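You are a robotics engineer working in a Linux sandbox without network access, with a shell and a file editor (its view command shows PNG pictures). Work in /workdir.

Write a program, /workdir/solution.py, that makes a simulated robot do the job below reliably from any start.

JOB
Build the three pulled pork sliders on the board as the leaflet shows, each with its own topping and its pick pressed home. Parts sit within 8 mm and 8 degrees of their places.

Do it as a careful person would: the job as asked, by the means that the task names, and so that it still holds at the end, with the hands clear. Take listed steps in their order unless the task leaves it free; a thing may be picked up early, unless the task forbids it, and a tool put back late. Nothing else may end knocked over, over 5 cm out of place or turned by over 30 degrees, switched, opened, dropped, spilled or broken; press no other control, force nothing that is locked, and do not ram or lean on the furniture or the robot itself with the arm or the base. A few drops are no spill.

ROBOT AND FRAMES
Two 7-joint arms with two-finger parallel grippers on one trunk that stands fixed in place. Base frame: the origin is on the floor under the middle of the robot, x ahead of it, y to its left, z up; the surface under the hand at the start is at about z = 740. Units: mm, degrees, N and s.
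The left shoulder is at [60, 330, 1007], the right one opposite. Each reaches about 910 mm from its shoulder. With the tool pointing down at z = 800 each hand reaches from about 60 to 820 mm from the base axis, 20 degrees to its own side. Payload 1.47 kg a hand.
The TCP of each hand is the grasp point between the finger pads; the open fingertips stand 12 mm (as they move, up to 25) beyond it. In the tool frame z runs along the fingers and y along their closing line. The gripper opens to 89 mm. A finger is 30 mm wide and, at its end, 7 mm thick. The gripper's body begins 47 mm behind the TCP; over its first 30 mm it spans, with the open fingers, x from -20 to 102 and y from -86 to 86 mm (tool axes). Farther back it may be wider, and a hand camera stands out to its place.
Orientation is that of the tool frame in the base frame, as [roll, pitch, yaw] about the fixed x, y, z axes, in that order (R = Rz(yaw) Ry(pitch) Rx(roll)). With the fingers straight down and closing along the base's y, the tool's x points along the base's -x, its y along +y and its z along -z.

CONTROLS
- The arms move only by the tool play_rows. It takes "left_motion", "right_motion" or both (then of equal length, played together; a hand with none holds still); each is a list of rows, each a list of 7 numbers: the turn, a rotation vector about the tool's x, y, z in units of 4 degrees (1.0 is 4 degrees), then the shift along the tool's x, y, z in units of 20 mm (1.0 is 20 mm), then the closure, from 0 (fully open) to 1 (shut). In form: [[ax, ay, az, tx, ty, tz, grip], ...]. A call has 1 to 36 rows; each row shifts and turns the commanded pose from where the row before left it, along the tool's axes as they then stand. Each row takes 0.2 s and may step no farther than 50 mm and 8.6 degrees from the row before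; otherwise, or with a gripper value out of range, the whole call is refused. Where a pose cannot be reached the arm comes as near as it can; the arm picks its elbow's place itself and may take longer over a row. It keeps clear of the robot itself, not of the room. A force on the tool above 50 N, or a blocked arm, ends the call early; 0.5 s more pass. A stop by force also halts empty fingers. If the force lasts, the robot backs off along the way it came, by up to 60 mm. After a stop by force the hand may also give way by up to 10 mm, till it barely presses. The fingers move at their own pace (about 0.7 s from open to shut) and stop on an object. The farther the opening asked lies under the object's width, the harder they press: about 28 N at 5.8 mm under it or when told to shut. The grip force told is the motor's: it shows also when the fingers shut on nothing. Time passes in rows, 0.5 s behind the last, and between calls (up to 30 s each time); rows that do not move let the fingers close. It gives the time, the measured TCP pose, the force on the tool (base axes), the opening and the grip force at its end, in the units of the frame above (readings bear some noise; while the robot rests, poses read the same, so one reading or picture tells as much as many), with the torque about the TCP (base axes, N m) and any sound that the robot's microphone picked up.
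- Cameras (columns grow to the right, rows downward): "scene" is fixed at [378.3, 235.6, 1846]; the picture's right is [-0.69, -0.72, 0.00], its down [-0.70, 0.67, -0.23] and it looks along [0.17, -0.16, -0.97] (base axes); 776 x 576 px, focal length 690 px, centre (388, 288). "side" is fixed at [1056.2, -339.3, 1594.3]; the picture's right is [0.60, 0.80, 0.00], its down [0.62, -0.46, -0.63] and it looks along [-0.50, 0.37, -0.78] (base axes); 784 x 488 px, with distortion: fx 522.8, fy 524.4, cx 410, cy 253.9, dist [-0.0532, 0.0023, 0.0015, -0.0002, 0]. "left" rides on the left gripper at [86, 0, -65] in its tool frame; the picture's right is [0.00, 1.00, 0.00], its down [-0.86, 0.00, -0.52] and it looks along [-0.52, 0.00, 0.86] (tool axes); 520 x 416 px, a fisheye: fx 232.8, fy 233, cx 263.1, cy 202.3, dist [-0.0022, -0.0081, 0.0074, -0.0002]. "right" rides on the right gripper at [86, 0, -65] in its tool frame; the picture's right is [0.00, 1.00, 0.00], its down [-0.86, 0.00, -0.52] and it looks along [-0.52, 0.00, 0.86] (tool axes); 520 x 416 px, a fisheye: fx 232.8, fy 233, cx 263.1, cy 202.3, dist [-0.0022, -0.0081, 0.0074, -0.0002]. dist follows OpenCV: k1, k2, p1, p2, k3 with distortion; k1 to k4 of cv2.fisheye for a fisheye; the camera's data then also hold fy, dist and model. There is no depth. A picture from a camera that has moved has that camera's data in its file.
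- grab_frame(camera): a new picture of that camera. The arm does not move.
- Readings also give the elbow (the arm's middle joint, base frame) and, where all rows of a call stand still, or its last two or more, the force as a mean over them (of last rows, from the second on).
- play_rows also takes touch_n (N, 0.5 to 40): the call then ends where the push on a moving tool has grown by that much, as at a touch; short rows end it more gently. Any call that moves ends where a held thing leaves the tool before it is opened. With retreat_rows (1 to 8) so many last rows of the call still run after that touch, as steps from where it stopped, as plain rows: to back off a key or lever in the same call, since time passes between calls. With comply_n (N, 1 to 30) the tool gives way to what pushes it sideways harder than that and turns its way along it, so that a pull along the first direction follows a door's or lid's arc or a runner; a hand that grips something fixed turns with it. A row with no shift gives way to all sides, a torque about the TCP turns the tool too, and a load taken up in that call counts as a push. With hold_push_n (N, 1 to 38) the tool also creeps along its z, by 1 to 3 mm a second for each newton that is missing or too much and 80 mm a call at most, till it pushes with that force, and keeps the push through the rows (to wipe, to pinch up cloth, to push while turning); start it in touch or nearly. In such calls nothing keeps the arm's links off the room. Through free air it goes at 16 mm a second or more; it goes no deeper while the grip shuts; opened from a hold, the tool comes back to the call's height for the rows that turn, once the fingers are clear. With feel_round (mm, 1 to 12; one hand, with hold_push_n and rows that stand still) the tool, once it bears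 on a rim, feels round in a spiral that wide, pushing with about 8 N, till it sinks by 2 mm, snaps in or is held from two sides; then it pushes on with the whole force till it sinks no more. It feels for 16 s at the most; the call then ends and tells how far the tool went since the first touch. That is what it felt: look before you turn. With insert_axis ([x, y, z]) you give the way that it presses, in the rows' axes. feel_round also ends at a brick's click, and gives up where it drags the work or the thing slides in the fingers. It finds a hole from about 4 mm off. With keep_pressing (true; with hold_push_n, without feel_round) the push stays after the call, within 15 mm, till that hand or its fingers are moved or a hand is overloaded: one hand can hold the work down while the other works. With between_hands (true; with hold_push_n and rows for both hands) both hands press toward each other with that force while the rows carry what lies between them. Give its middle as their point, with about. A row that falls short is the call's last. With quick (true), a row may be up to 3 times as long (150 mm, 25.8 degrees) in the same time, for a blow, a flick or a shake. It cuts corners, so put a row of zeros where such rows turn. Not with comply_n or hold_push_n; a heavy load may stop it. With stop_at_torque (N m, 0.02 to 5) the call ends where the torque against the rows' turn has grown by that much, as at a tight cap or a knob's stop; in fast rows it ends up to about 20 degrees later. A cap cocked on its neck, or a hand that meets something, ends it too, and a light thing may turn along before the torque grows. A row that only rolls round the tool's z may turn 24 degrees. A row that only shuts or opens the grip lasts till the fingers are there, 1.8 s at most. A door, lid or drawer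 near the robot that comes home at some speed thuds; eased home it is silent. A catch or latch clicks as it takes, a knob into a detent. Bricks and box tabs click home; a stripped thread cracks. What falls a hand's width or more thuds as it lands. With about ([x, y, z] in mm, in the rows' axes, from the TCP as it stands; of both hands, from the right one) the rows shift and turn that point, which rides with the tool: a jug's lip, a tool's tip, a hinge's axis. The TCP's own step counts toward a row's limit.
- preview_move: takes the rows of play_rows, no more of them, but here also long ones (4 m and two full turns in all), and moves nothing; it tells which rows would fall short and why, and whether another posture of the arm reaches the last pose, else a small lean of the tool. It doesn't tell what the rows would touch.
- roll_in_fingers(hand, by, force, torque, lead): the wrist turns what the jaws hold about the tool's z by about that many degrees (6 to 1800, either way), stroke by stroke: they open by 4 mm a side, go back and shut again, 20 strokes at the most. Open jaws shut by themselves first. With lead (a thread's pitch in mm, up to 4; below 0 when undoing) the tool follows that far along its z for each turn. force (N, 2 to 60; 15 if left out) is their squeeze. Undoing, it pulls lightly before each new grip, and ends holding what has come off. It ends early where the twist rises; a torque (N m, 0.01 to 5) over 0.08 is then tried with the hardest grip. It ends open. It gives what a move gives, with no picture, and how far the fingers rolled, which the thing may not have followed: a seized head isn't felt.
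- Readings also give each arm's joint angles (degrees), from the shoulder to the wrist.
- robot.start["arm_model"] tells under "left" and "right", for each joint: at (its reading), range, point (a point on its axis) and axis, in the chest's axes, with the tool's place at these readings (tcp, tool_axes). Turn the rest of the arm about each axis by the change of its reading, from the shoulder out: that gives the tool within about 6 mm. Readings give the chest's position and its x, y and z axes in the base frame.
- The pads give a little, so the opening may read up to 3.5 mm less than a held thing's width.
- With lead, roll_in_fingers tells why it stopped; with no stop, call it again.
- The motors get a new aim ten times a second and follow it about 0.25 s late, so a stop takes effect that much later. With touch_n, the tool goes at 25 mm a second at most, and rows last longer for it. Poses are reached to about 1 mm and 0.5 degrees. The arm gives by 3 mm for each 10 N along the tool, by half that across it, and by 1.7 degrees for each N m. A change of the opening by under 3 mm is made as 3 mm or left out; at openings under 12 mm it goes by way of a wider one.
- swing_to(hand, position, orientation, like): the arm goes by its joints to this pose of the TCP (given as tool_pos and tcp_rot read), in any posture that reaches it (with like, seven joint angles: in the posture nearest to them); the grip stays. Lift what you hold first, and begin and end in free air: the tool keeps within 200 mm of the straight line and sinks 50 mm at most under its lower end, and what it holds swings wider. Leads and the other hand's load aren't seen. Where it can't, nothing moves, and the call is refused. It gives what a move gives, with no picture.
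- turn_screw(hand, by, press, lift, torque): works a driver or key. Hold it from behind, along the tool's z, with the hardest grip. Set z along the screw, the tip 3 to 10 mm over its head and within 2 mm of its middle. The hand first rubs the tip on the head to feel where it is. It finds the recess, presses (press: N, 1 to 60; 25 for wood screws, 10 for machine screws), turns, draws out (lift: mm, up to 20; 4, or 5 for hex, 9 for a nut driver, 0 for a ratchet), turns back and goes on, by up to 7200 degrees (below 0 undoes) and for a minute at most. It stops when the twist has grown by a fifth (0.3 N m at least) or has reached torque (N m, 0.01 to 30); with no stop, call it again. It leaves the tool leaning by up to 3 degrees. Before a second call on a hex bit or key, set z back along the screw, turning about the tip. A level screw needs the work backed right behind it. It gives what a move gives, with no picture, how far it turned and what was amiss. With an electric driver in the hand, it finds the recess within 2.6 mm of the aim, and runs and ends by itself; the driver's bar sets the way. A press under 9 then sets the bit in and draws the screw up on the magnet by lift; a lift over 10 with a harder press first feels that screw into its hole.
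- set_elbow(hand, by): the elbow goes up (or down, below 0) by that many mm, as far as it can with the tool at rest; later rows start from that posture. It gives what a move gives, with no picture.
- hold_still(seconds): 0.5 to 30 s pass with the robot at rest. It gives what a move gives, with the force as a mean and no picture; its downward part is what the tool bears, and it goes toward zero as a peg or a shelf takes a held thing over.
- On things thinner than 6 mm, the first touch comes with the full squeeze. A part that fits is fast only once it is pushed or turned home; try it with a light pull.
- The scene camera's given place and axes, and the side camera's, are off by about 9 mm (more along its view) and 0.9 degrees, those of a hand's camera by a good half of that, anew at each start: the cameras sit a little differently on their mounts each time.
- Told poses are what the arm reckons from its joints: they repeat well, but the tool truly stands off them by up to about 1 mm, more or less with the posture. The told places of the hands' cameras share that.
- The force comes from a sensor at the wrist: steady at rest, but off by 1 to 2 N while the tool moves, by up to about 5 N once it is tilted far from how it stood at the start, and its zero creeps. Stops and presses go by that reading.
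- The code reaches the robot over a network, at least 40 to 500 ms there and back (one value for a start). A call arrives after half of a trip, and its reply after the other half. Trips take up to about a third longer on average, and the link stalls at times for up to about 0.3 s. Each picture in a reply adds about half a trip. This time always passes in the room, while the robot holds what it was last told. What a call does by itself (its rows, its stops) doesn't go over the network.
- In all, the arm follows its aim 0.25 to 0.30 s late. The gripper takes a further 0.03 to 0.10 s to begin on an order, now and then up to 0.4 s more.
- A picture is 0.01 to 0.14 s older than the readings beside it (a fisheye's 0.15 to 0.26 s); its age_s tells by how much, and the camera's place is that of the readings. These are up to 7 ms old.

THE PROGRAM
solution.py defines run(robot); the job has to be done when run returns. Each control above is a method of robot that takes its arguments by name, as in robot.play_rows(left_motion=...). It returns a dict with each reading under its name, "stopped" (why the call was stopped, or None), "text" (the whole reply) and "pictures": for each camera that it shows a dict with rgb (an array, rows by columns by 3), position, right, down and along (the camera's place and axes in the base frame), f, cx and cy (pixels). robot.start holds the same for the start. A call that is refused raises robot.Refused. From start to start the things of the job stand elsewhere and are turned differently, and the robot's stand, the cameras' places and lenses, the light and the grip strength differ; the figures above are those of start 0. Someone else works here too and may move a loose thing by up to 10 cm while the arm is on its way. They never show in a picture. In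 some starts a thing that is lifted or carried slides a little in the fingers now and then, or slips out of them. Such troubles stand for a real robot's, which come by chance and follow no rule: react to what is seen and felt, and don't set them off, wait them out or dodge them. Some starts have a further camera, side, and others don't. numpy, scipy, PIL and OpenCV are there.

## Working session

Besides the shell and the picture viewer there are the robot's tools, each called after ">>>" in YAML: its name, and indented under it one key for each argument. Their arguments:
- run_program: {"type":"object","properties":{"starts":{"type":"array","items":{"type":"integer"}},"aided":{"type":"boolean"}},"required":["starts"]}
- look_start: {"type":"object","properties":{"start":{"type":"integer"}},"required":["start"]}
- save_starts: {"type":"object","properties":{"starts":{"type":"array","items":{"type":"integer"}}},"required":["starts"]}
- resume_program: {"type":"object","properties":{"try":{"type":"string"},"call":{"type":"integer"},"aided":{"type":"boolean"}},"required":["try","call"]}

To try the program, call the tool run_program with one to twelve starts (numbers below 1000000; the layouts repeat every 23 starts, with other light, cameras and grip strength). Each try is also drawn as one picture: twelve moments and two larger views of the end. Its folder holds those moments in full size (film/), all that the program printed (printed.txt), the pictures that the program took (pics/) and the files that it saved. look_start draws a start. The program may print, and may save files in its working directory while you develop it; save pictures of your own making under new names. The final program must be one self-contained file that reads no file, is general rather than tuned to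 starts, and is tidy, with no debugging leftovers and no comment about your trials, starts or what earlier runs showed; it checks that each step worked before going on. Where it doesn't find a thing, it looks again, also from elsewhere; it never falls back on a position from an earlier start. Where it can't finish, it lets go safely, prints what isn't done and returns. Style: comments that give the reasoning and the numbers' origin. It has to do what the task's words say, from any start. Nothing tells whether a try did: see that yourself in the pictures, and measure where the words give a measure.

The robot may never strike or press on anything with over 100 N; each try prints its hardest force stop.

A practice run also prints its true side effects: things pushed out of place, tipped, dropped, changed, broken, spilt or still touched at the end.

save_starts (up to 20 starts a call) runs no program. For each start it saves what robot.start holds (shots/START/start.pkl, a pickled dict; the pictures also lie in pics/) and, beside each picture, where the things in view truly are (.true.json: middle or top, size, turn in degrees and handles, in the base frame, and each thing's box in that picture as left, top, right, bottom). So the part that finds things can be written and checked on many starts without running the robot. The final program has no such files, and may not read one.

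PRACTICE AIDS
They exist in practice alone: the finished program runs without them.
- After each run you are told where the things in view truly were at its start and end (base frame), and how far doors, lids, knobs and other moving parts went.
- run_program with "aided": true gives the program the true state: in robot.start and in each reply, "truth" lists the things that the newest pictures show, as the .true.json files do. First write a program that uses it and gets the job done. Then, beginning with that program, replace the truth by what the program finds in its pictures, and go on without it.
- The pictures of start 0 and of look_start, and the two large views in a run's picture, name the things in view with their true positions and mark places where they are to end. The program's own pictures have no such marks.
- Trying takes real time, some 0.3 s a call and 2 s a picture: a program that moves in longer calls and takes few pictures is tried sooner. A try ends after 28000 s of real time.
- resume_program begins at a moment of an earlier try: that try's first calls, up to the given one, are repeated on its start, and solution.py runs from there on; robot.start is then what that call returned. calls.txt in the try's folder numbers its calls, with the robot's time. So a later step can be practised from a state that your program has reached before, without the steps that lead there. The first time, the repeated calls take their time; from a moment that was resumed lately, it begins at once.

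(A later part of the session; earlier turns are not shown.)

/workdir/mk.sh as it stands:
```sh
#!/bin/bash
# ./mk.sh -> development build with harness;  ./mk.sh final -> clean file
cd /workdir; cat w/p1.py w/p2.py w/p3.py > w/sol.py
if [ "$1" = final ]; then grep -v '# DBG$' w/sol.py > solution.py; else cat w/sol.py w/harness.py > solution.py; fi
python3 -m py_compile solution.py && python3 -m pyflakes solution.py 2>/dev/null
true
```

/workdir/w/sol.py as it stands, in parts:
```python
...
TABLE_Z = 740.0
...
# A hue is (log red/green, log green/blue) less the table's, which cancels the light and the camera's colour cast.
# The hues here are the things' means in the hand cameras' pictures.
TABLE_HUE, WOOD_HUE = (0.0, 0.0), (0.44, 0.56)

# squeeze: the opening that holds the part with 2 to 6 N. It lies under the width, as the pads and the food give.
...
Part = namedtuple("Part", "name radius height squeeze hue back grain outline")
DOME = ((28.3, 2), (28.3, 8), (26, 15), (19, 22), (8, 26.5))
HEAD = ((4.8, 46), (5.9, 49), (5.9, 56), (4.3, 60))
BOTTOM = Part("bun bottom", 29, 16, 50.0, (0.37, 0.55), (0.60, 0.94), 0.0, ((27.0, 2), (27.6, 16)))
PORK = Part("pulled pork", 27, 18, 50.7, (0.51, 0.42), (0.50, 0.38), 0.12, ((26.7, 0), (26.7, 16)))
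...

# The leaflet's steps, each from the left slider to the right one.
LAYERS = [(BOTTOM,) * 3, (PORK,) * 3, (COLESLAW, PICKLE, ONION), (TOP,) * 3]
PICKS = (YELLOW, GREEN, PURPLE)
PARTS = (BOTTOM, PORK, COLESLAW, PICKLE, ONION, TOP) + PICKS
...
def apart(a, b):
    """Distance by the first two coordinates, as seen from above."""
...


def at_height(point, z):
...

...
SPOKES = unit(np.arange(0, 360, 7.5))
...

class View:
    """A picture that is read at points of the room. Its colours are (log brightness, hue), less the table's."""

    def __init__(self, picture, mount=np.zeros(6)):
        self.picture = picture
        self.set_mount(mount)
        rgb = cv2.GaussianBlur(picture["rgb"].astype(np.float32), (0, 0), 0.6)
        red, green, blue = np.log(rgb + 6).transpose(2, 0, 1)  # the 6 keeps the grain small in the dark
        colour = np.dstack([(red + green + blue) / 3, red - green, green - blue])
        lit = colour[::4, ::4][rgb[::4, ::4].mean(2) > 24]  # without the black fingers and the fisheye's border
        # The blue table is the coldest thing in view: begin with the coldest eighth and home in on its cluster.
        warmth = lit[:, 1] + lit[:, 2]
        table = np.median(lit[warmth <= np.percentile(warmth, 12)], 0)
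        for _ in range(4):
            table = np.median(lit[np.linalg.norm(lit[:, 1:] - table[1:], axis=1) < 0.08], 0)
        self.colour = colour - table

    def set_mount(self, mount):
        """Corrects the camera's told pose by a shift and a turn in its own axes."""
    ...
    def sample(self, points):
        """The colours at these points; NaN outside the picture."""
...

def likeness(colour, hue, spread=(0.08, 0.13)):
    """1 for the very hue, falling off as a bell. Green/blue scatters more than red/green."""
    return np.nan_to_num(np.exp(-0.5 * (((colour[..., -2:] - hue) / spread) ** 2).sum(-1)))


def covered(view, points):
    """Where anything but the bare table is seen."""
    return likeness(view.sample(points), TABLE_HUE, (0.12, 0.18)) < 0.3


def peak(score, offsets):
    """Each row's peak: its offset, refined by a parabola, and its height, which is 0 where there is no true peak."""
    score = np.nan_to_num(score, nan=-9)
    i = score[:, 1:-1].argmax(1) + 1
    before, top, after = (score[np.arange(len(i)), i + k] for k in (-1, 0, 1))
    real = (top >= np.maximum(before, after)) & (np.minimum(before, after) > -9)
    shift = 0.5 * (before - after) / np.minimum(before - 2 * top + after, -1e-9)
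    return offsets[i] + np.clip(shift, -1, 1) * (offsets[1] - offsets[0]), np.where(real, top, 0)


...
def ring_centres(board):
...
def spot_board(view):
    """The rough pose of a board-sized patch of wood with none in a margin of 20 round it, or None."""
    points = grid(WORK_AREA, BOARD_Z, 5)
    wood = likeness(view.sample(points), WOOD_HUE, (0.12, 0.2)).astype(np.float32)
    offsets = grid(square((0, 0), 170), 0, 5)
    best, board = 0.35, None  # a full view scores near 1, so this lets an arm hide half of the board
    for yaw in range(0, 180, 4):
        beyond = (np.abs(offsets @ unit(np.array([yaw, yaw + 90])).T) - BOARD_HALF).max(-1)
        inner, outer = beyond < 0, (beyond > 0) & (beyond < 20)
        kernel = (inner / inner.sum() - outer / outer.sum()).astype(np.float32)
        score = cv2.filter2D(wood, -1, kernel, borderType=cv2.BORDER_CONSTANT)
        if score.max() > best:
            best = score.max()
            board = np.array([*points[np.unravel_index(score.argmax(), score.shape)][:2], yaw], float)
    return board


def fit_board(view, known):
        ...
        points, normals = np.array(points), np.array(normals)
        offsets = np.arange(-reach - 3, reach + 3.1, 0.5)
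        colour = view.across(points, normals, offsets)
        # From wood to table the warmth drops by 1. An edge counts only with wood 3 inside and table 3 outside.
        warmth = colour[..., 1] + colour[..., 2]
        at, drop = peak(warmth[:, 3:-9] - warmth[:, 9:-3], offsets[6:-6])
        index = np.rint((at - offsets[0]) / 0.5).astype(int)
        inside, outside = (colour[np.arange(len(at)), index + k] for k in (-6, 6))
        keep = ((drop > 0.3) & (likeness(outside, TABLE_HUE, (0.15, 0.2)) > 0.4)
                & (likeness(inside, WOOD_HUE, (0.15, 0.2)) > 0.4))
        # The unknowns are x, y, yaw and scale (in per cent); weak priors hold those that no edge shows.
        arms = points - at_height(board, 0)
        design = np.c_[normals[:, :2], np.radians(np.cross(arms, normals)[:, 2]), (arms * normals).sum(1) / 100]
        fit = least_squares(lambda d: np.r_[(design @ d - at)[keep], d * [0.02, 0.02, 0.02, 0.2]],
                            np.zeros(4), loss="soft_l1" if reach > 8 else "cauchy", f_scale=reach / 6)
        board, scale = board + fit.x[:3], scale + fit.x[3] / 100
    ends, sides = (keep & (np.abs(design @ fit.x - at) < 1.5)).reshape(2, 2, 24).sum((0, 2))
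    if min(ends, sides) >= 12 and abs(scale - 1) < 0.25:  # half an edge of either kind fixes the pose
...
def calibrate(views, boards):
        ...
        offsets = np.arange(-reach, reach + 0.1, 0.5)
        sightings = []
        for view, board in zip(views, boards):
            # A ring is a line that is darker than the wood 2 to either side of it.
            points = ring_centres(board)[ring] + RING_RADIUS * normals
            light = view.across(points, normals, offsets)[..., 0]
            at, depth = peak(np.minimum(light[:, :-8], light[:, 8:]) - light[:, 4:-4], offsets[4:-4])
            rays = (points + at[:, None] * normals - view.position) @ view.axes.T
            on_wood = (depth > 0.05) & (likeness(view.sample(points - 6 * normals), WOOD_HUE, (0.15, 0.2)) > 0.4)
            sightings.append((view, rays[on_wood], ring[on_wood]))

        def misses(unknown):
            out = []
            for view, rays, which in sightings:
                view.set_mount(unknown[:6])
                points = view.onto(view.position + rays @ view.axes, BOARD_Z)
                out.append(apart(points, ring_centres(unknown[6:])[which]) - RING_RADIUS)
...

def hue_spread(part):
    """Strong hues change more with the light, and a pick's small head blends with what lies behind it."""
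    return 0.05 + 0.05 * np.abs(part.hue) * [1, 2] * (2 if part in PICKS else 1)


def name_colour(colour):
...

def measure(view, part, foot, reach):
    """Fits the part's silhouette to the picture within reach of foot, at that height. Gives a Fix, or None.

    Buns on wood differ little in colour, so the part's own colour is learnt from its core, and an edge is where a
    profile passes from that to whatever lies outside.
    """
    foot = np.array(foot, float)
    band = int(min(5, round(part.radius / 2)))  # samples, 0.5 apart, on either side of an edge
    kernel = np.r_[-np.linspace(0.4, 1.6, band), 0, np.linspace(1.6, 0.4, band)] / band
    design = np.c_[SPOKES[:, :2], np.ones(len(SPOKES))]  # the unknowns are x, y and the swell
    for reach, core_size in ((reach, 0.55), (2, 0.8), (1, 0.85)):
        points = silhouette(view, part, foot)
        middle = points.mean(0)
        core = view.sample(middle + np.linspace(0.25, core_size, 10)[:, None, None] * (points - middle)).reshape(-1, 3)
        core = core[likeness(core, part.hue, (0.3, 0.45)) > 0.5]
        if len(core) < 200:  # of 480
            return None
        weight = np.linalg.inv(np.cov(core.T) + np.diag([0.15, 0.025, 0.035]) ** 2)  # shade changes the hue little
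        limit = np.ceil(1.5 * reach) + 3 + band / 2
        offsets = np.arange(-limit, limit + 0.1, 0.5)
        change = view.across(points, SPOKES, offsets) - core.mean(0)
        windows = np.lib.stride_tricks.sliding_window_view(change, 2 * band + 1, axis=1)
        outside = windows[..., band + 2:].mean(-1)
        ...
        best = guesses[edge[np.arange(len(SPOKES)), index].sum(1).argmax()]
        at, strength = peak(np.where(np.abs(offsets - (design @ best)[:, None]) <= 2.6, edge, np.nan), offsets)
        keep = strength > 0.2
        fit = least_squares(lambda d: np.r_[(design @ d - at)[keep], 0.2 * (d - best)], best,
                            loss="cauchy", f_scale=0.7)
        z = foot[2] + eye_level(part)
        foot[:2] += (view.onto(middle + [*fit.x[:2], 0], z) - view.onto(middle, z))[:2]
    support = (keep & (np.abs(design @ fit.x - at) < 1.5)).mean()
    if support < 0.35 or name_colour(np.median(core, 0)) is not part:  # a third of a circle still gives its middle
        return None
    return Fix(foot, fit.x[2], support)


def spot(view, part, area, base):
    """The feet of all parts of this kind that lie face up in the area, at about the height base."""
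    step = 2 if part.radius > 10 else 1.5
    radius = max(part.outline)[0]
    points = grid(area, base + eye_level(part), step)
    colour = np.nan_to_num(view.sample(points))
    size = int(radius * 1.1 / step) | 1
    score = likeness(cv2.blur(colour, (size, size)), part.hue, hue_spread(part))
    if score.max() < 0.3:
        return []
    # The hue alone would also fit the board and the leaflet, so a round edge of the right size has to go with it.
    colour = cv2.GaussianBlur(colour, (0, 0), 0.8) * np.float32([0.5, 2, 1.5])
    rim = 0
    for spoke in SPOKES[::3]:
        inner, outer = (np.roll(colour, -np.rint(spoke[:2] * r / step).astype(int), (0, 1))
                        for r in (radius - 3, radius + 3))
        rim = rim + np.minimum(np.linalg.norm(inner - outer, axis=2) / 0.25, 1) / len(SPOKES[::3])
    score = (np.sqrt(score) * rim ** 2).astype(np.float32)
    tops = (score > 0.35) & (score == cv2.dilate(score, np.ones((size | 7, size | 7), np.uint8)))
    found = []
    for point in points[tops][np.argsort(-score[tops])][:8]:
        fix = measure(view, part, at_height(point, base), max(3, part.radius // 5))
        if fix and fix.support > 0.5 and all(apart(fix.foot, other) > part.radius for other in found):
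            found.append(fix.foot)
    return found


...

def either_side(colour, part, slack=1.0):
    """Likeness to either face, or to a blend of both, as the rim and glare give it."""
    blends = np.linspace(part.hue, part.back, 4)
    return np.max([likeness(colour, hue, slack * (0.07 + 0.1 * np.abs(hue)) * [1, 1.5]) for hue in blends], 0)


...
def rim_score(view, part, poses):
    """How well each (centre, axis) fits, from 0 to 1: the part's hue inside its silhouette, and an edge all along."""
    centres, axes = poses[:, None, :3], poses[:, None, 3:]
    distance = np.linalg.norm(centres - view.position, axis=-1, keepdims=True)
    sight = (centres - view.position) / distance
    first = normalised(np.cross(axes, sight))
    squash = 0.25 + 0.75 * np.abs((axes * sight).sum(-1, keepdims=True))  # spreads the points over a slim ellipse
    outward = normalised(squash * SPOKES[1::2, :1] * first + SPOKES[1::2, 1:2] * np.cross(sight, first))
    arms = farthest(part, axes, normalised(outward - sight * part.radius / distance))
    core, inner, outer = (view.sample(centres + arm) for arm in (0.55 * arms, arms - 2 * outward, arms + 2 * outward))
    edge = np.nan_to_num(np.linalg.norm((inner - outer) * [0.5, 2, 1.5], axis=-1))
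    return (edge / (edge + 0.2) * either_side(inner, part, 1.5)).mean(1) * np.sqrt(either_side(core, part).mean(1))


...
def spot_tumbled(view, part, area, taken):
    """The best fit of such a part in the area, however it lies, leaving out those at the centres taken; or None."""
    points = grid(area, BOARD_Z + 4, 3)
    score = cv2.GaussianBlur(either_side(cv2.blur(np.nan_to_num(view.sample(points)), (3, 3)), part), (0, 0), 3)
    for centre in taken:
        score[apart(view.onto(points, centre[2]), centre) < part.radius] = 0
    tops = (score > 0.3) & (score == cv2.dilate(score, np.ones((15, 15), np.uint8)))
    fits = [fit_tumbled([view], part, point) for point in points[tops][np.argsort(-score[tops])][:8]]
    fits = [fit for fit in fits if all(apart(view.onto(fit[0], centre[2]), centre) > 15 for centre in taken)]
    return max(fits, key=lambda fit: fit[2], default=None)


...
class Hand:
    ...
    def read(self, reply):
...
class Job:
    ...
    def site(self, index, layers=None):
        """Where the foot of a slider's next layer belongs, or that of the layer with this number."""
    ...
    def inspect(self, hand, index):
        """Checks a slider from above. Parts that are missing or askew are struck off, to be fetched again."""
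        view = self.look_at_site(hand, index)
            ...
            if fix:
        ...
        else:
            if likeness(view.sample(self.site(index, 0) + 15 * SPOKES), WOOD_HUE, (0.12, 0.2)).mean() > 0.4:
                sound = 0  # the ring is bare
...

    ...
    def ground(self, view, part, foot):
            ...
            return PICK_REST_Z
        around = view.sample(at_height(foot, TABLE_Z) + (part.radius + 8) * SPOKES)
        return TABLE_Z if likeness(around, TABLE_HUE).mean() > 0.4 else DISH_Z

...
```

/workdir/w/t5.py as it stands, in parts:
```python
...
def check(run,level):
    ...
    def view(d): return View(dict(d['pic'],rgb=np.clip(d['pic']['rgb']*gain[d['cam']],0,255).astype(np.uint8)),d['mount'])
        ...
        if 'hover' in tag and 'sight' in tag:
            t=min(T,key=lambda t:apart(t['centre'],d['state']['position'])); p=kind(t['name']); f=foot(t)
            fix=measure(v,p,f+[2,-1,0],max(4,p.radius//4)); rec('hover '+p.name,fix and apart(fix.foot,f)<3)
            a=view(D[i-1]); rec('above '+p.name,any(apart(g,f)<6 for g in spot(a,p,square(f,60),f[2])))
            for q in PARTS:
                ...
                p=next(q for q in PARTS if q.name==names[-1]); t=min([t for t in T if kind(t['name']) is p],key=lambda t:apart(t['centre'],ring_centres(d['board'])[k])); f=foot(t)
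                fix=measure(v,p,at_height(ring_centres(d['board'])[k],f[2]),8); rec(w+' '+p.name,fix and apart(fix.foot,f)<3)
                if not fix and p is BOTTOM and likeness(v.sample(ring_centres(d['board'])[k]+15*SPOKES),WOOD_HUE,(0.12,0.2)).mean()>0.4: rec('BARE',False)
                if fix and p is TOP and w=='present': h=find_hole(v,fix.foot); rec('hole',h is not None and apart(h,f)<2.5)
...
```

```bash
cd /workdir && python3 - <<'E'
import re
p=open('w/p1.py').read()
def rep(a,b,n=1):
    global p
    assert p.count(a)>=1,a
    if n: assert p.count(a)==n,(a,p.count(a))
    p=p.replace(a,b)
rep('''# The hues here are the things' means in the hand cameras' pictures.
TABLE_HUE, WOOD_HUE = (0.0, 0.0), (0.44, 0.56)
''','''# A third number tells how much more log red than the table the thing has in full light, and so when it clips.
# All are measured in the hand cameras' pictures.
TABLE_HUE, WOOD_HUE = (0.0, 0.0, 0.0), (0.44, 0.56, 0.85)
''')
a=p.index('BOTTOM = Part('); b=p.index("# The leaflet's steps")
p=p[:a]+'''BOTTOM = Part("bun bottom", 29, 16, 50.0, (0.37, 0.55, 1.0), (0.60, 0.94, 0.9), 0.0, ((27.0, 2), (27.6, 16)))
PORK = Part("pulled pork", 27, 18, 50.7, (0.51, 0.42, 0.6), (0.50, 0.38, 0.6), 0.12, ((26.7, 0), (26.7, 16)))
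COLESLAW = Part("coleslaw", 25, 10, 45.7, (0.23, 0.43, 1.0), (0.23, 0.45, 1.0), 0.044, ((24.3, 0), (24.3, 10)))
PICKLE = Part("pickle", 24, 10, 40.0, (0.21, 0.86, 0.85), (-0.02, 1.30, 0.2), 0.038, ((22.5, 0), (22.5, 10)))
ONION = Part("onion", 25, 10, 46.0, (0.36, 0.08, 1.05), (1.10, -0.50, 0.6), 0.076, ((24.3, 0), (24.3, 10)))
TOP = Part("bun top", 29, 27, 50.0, (0.58, 0.86, 0.9), (0.58, 0.92, 0.9), 0.044, DOME)
YELLOW = Part("yellow pick", 7, 60, 0, (0.39, 1.42, 1.0), None, 0, HEAD)
GREEN = Part("green pick", 7, 60, 0, (-0.36, 0.73, -0.1), None, 0, HEAD)
PURPLE = Part("purple pick", 7, 60, 0, (0.60, -0.48, 0.25), None, 0, HEAD)

'''+p[b:]
rep('''        self.colour = colour - table
''','''        self.colour = colour - table
        self.ceiling = np.log(255 + 6) - table @ TO_RED_GREEN
''')
rep('''class View:
''','''TO_RED_GREEN = np.array([[1, 1], [2 / 3, -1 / 3], [1 / 3, 1 / 3]])  # from a colour to its log red and log green


class View:
''')
a=p.index('\ndef likeness('); b=p.index('def peak(')
p=p[:a]+'''    def likeness(self, colour, hue, spread=(0.08, 0.13)):
        """1 for the very hue, falling off as a bell. Green/blue scatters more than red/green.

        A bright camera clips the red and green of a light thing, so what a colour lacks of these for the hue does not
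        count where it would lie over the ceiling, as far as such a thing can get there.
        """
        lack = (hue[:2] - colour[..., 1:]) @ [[1, 0], [1, 1]]
        hidden = np.maximum([hue[2], hue[2] - hue[0]] - self.ceiling, 0)
        lack -= np.clip(colour @ TO_RED_GREEN + lack - self.ceiling, 0, hidden)
        return np.nan_to_num(np.exp(-0.5 * ((lack @ [[1, 0], [-1, 1]] / spread) ** 2).sum(-1)))

    def shows(self, points, hue, spread=(0.08, 0.13)):
        return self.likeness(self.sample(points), hue, spread)

    def covered(self, points):
        """Where anything but the bare table is seen."""
        return self.shows(points, TABLE_HUE, (0.12, 0.18)) < 0.3


'''+p[b:]
rep("likeness(view.sample(points), WOOD_HUE,","view.shows(points, WOOD_HUE,")
rep("likeness(view.sample(points - 6 * normals), WOOD_HUE,","view.shows(points - 6 * normals, WOOD_HUE,")
rep("(likeness(outside,","(view.likeness(outside,"); rep("(likeness(inside,","(view.likeness(inside,")
a=p.index('def hue_spread('); b=p.index('def measure(')
p=p[:a]+'''def part_likeness(view, colour, part):
    """Strong hues change more with the light, and a pick's small head blends with what lies behind it."""
    return view.likeness(colour, part.hue, 0.05 + 0.05 * np.abs(part.hue[:2]) * [1, 2] * (2 if part in PICKS else 1))


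def could_be(view, colour, part):
    """The colour has to fit this part, and no other part much better. Clipped ones can fit several alike."""
    scores = {kind: part_likeness(view, colour, kind) for kind in PARTS}
    return scores[part] > max(0.1, 0.6 * max(scores.values()))


'''+p[b:]
rep("core[likeness(core,","core[view.likeness(core,")
rep("if support < 0.35 or name_colour(np.median(core, 0)) is not part:","if support < 0.35 or not could_be(view, np.median(core, 0), part):")
rep("score = likeness(cv2.blur(colour, (size, size)), part.hue, hue_spread(part))","score = part_likeness(view, cv2.blur(colour, (size, size)), part)")
rep("def either_side(colour, part, slack=1.0):","def either_side(view, colour, part, slack=1.0):")
rep('''    blends = np.linspace(part.hue, part.back, 4)
    return np.max([likeness(colour, hue, slack * (0.07 + 0.1 * np.abs(hue)) * [1, 1.5]) for hue in blends], 0)''','''    return np.max([view.likeness(colour, hue, slack * (0.07 + 0.1 * np.abs(hue[:2])) * [1, 1.5])
                   for hue in np.linspace(part.hue, part.back, 4)], 0)''')
rep('''    return (edge / (edge + 0.2) * either_side(inner, part, 1.5)).mean(1) * np.sqrt(either_side(core, part).mean(1))''','''    rim = edge / (edge + 0.2) * either_side(view, inner, part, 1.5)
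    return rim.mean(1) * np.sqrt(either_side(view, core, part).mean(1))''')
rep('''    score = cv2.GaussianBlur(either_side(cv2.blur(np.nan_to_num(view.sample(points)), (3, 3)), part), (0, 0), 3)''','''    colour = cv2.blur(np.nan_to_num(view.sample(points)), (3, 3))
    score = cv2.GaussianBlur(either_side(view, colour, part), (0, 0), 3)''')
open('w/p1.py','w').write(p)
p=open('w/p3.py').read()
rep("likeness(view.sample(self.site(index, 0) + 15 * SPOKES), WOOD_HUE,","view.shows(self.site(index, 0) + 15 * SPOKES, WOOD_HUE,")
rep('''        around = view.sample(at_height(foot, TABLE_Z) + (part.radius + 8) * SPOKES)
        return TABLE_Z if likeness(around, TABLE_HUE).mean()''','''        around = at_height(foot, TABLE_Z) + (part.radius + 8) * SPOKES
        return TABLE_Z if view.shows(around, TABLE_HUE).mean()''')
rep("covered(view, points)","view.covered(points)",2)
open('w/p3.py','w').write(p)
p=open('w/t5.py').read()
rep("likeness(v.sample(ring_centres(d['board'])[k]+15*SPOKES),","v.shows(ring_centres(d['board'])[k]+15*SPOKES,")
# leave out pictures whose logged stack is not the one in view
rep("                fix=measure(v,p,at_height(","                if apart(f,ring_centres(d['board'])[k])>10 or any(apart(u['centre'],f)<15 and u['centre'][2]>t['centre'][2] and 'pick' not in u['name'] for u in T): continue\n                fix=measure(v,p,at_height(")
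rep("            t=min(T,key=lambda t:apart(t['centre'],d['state']['position'])); p=kind","            t=min(T,key=lambda t:apart(t['centre'],d['state']['position']))\n            if apart(t['centre'],d['state']['position'])>30: continue\n            p=kind")
open('w/t5.py','w').write(p)
E
./mk.sh; grep -n '[^._]likeness(\|name_colour\|hue_spread' w/sol.py
(python3 w/t5.py 0,125,150 042_start100 042_start103 046_start251 > w/o1.txt &  python3 w/t5.py 0,125,150 042_start102 042_start105 046_start237 > w/o2.txt; wait); cat w/o1.txt w/o2.txt
```

```text
170:    def likeness(self, colour, hue, spread=(0.08, 0.13)):
042_start100 0 {'inspect pulled pork': '1/4', 'present pulled pork': '1/4'}
042_start100 125 {'inspect pulled pork': '1/4', 'coleslaw as bun bottom': '1/1', 'present pulled pork': '1/4'}
042_start100 150 {'inspect pulled pork': '1/4', 'present pulled pork': '1/4', 'onion as coleslaw': '1/1', 'inspect onion': '1/1', 'present onion': '1/1'}
042_start103 0 {'inspect pulled pork': '1/4', 'present pulled pork': '1/4'}
042_start103 125 {'inspect pulled pork': '1/4', 'above coleslaw': '1/1', 'present pulled pork': '1/4', 'above onion': '1/1', 'onion as coleslaw': '1/1', 'present onion': '1/1'}
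042_start103 150 {'inspect pulled pork': '1/4', 'above coleslaw': '1/1', 'present pulled pork': '1/4', 'above onion': '1/1', 'inspect onion': '1/1', 'present onion': '1/1'}
046_start251 0 {'inspect pulled pork': '1/4', 'present pulled pork': '1/4', 'coleslaw as bun bottom': '1/1'}
046_start251 125 {'inspect bun bottom': '1/6', 'BARE': '1/1', 'inspect pulled pork': '1/4', 'present pulled pork': '1/4'}
046_start251 150 {'inspect pulled pork': '1/4', 'present pulled pork': '1/4', 'coleslaw as bun bottom': '1/1'}
042_start102 0 {'inspect pulled pork': '1/4', 'present pulled pork': '1/4'}
042_start102 125 {'inspect pulled pork': '1/4', 'coleslaw as bun bottom': '1/1', 'present pulled pork': '1/4'}
042_start102 150 {'bun bottom as coleslaw': '1/1', 'inspect pulled pork': '1/4', 'above coleslaw': '1/1', 'present pulled pork': '1/4', 'above onion': '1/1', 'inspect onion': '1/1', 'present onion': '1/1'}
042_start105 0 {'present bun bottom': '4/5', 'BARE': '2/2', 'inspect pulled pork': '1/4', 'present pulled pork': '4/4'}
042_start105 125 {'present bun bottom': '1/5', 'inspect pulled pork': '1/4', 'coleslaw as bun bottom': '1/1', 'present pulled pork': '4/4'}
042_start105 150 {'inspect pulled pork': '1/4', 'present pulled pork': '3/4', 'above onion': '1/1'}
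046_start237 0 {'hover bun bottom': '1/4', 'above bun bottom': '1/4', 'present bun bottom': '1/5', 'inspect pulled pork': '1/4', 'BARE': '1/1', 'present pulled pork': '1/4'}
046_start237 125 {'hover bun bottom': '1/4', 'above bun bottom': '1/4', 'inspect pulled pork': '1/4', 'coleslaw as bun bottom': '1/1', 'present pulled pork': '1/4', 'present onion': '1/1'}
046_start237 150 {'hover bun bottom': '1/4', 'above bun bottom': '1/4', 'inspect pulled pork': '1/4', 'above coleslaw': '1/1', 'present pulled pork': '1/4', 'above onion': '1/1', 'inspect onion': '1/1', 'present onion': '1/1'}
```

```bash
cd /workdir && ls && ls w && wc -l w/p1.py w/p2.py w/p3.py && cat mk.sh
```

```text
__pycache__
ev.sh
gr.sh
mk.sh
pics
runs
shots
sl.sh
slipmk.sh
solution.py
start0
w
a.png
col.pkl
col.py
e1.py
e2.py
e3.py
e4.py
e5.py
e6.py
e7.py
fin.py
harness.py
leaf3.png
leaf4.png
leafs.png
lib.py
m0.png
m1.png
m2.png
mont.py
o1.txt
o2.txt
ok.py
old
p1.bak
p1.py
p2.bak
p2.py
p3.bak
p3.py
res.py
rim.py
rim2.py
show.py
slip.py
sol.py
solA.py
solB.py
t1.py
t10.py
t11.py
t12.py
t13.py
t14.py
t15.py
t2.py
t3.py
t4.py
t5.py
t6.py
t7.py
t8.py
t9.py
tl.py
v1.py
v2.py
v3.py
v4.py
vis.py
x.py
x1.py
x2.py
x3.py
x4.py
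x5.py
  496 w/p1.py
  194 w/p2.py
  653 w/p3.py
 1343 total
#!/bin/bash
# ./mk.sh -> development build with harness;  ./mk.sh final -> clean file
cd /workdir; cat w/p1.py w/p2.py w/p3.py > w/sol.py
if [ "$1" = final ]; then grep -v '# DBG$' w/sol.py > solution.py; else cat w/sol.py w/harness.py > solution.py; fi
python3 -m py_compile solution.py && python3 -m pyflakes solution.py 2>/dev/null
true
```

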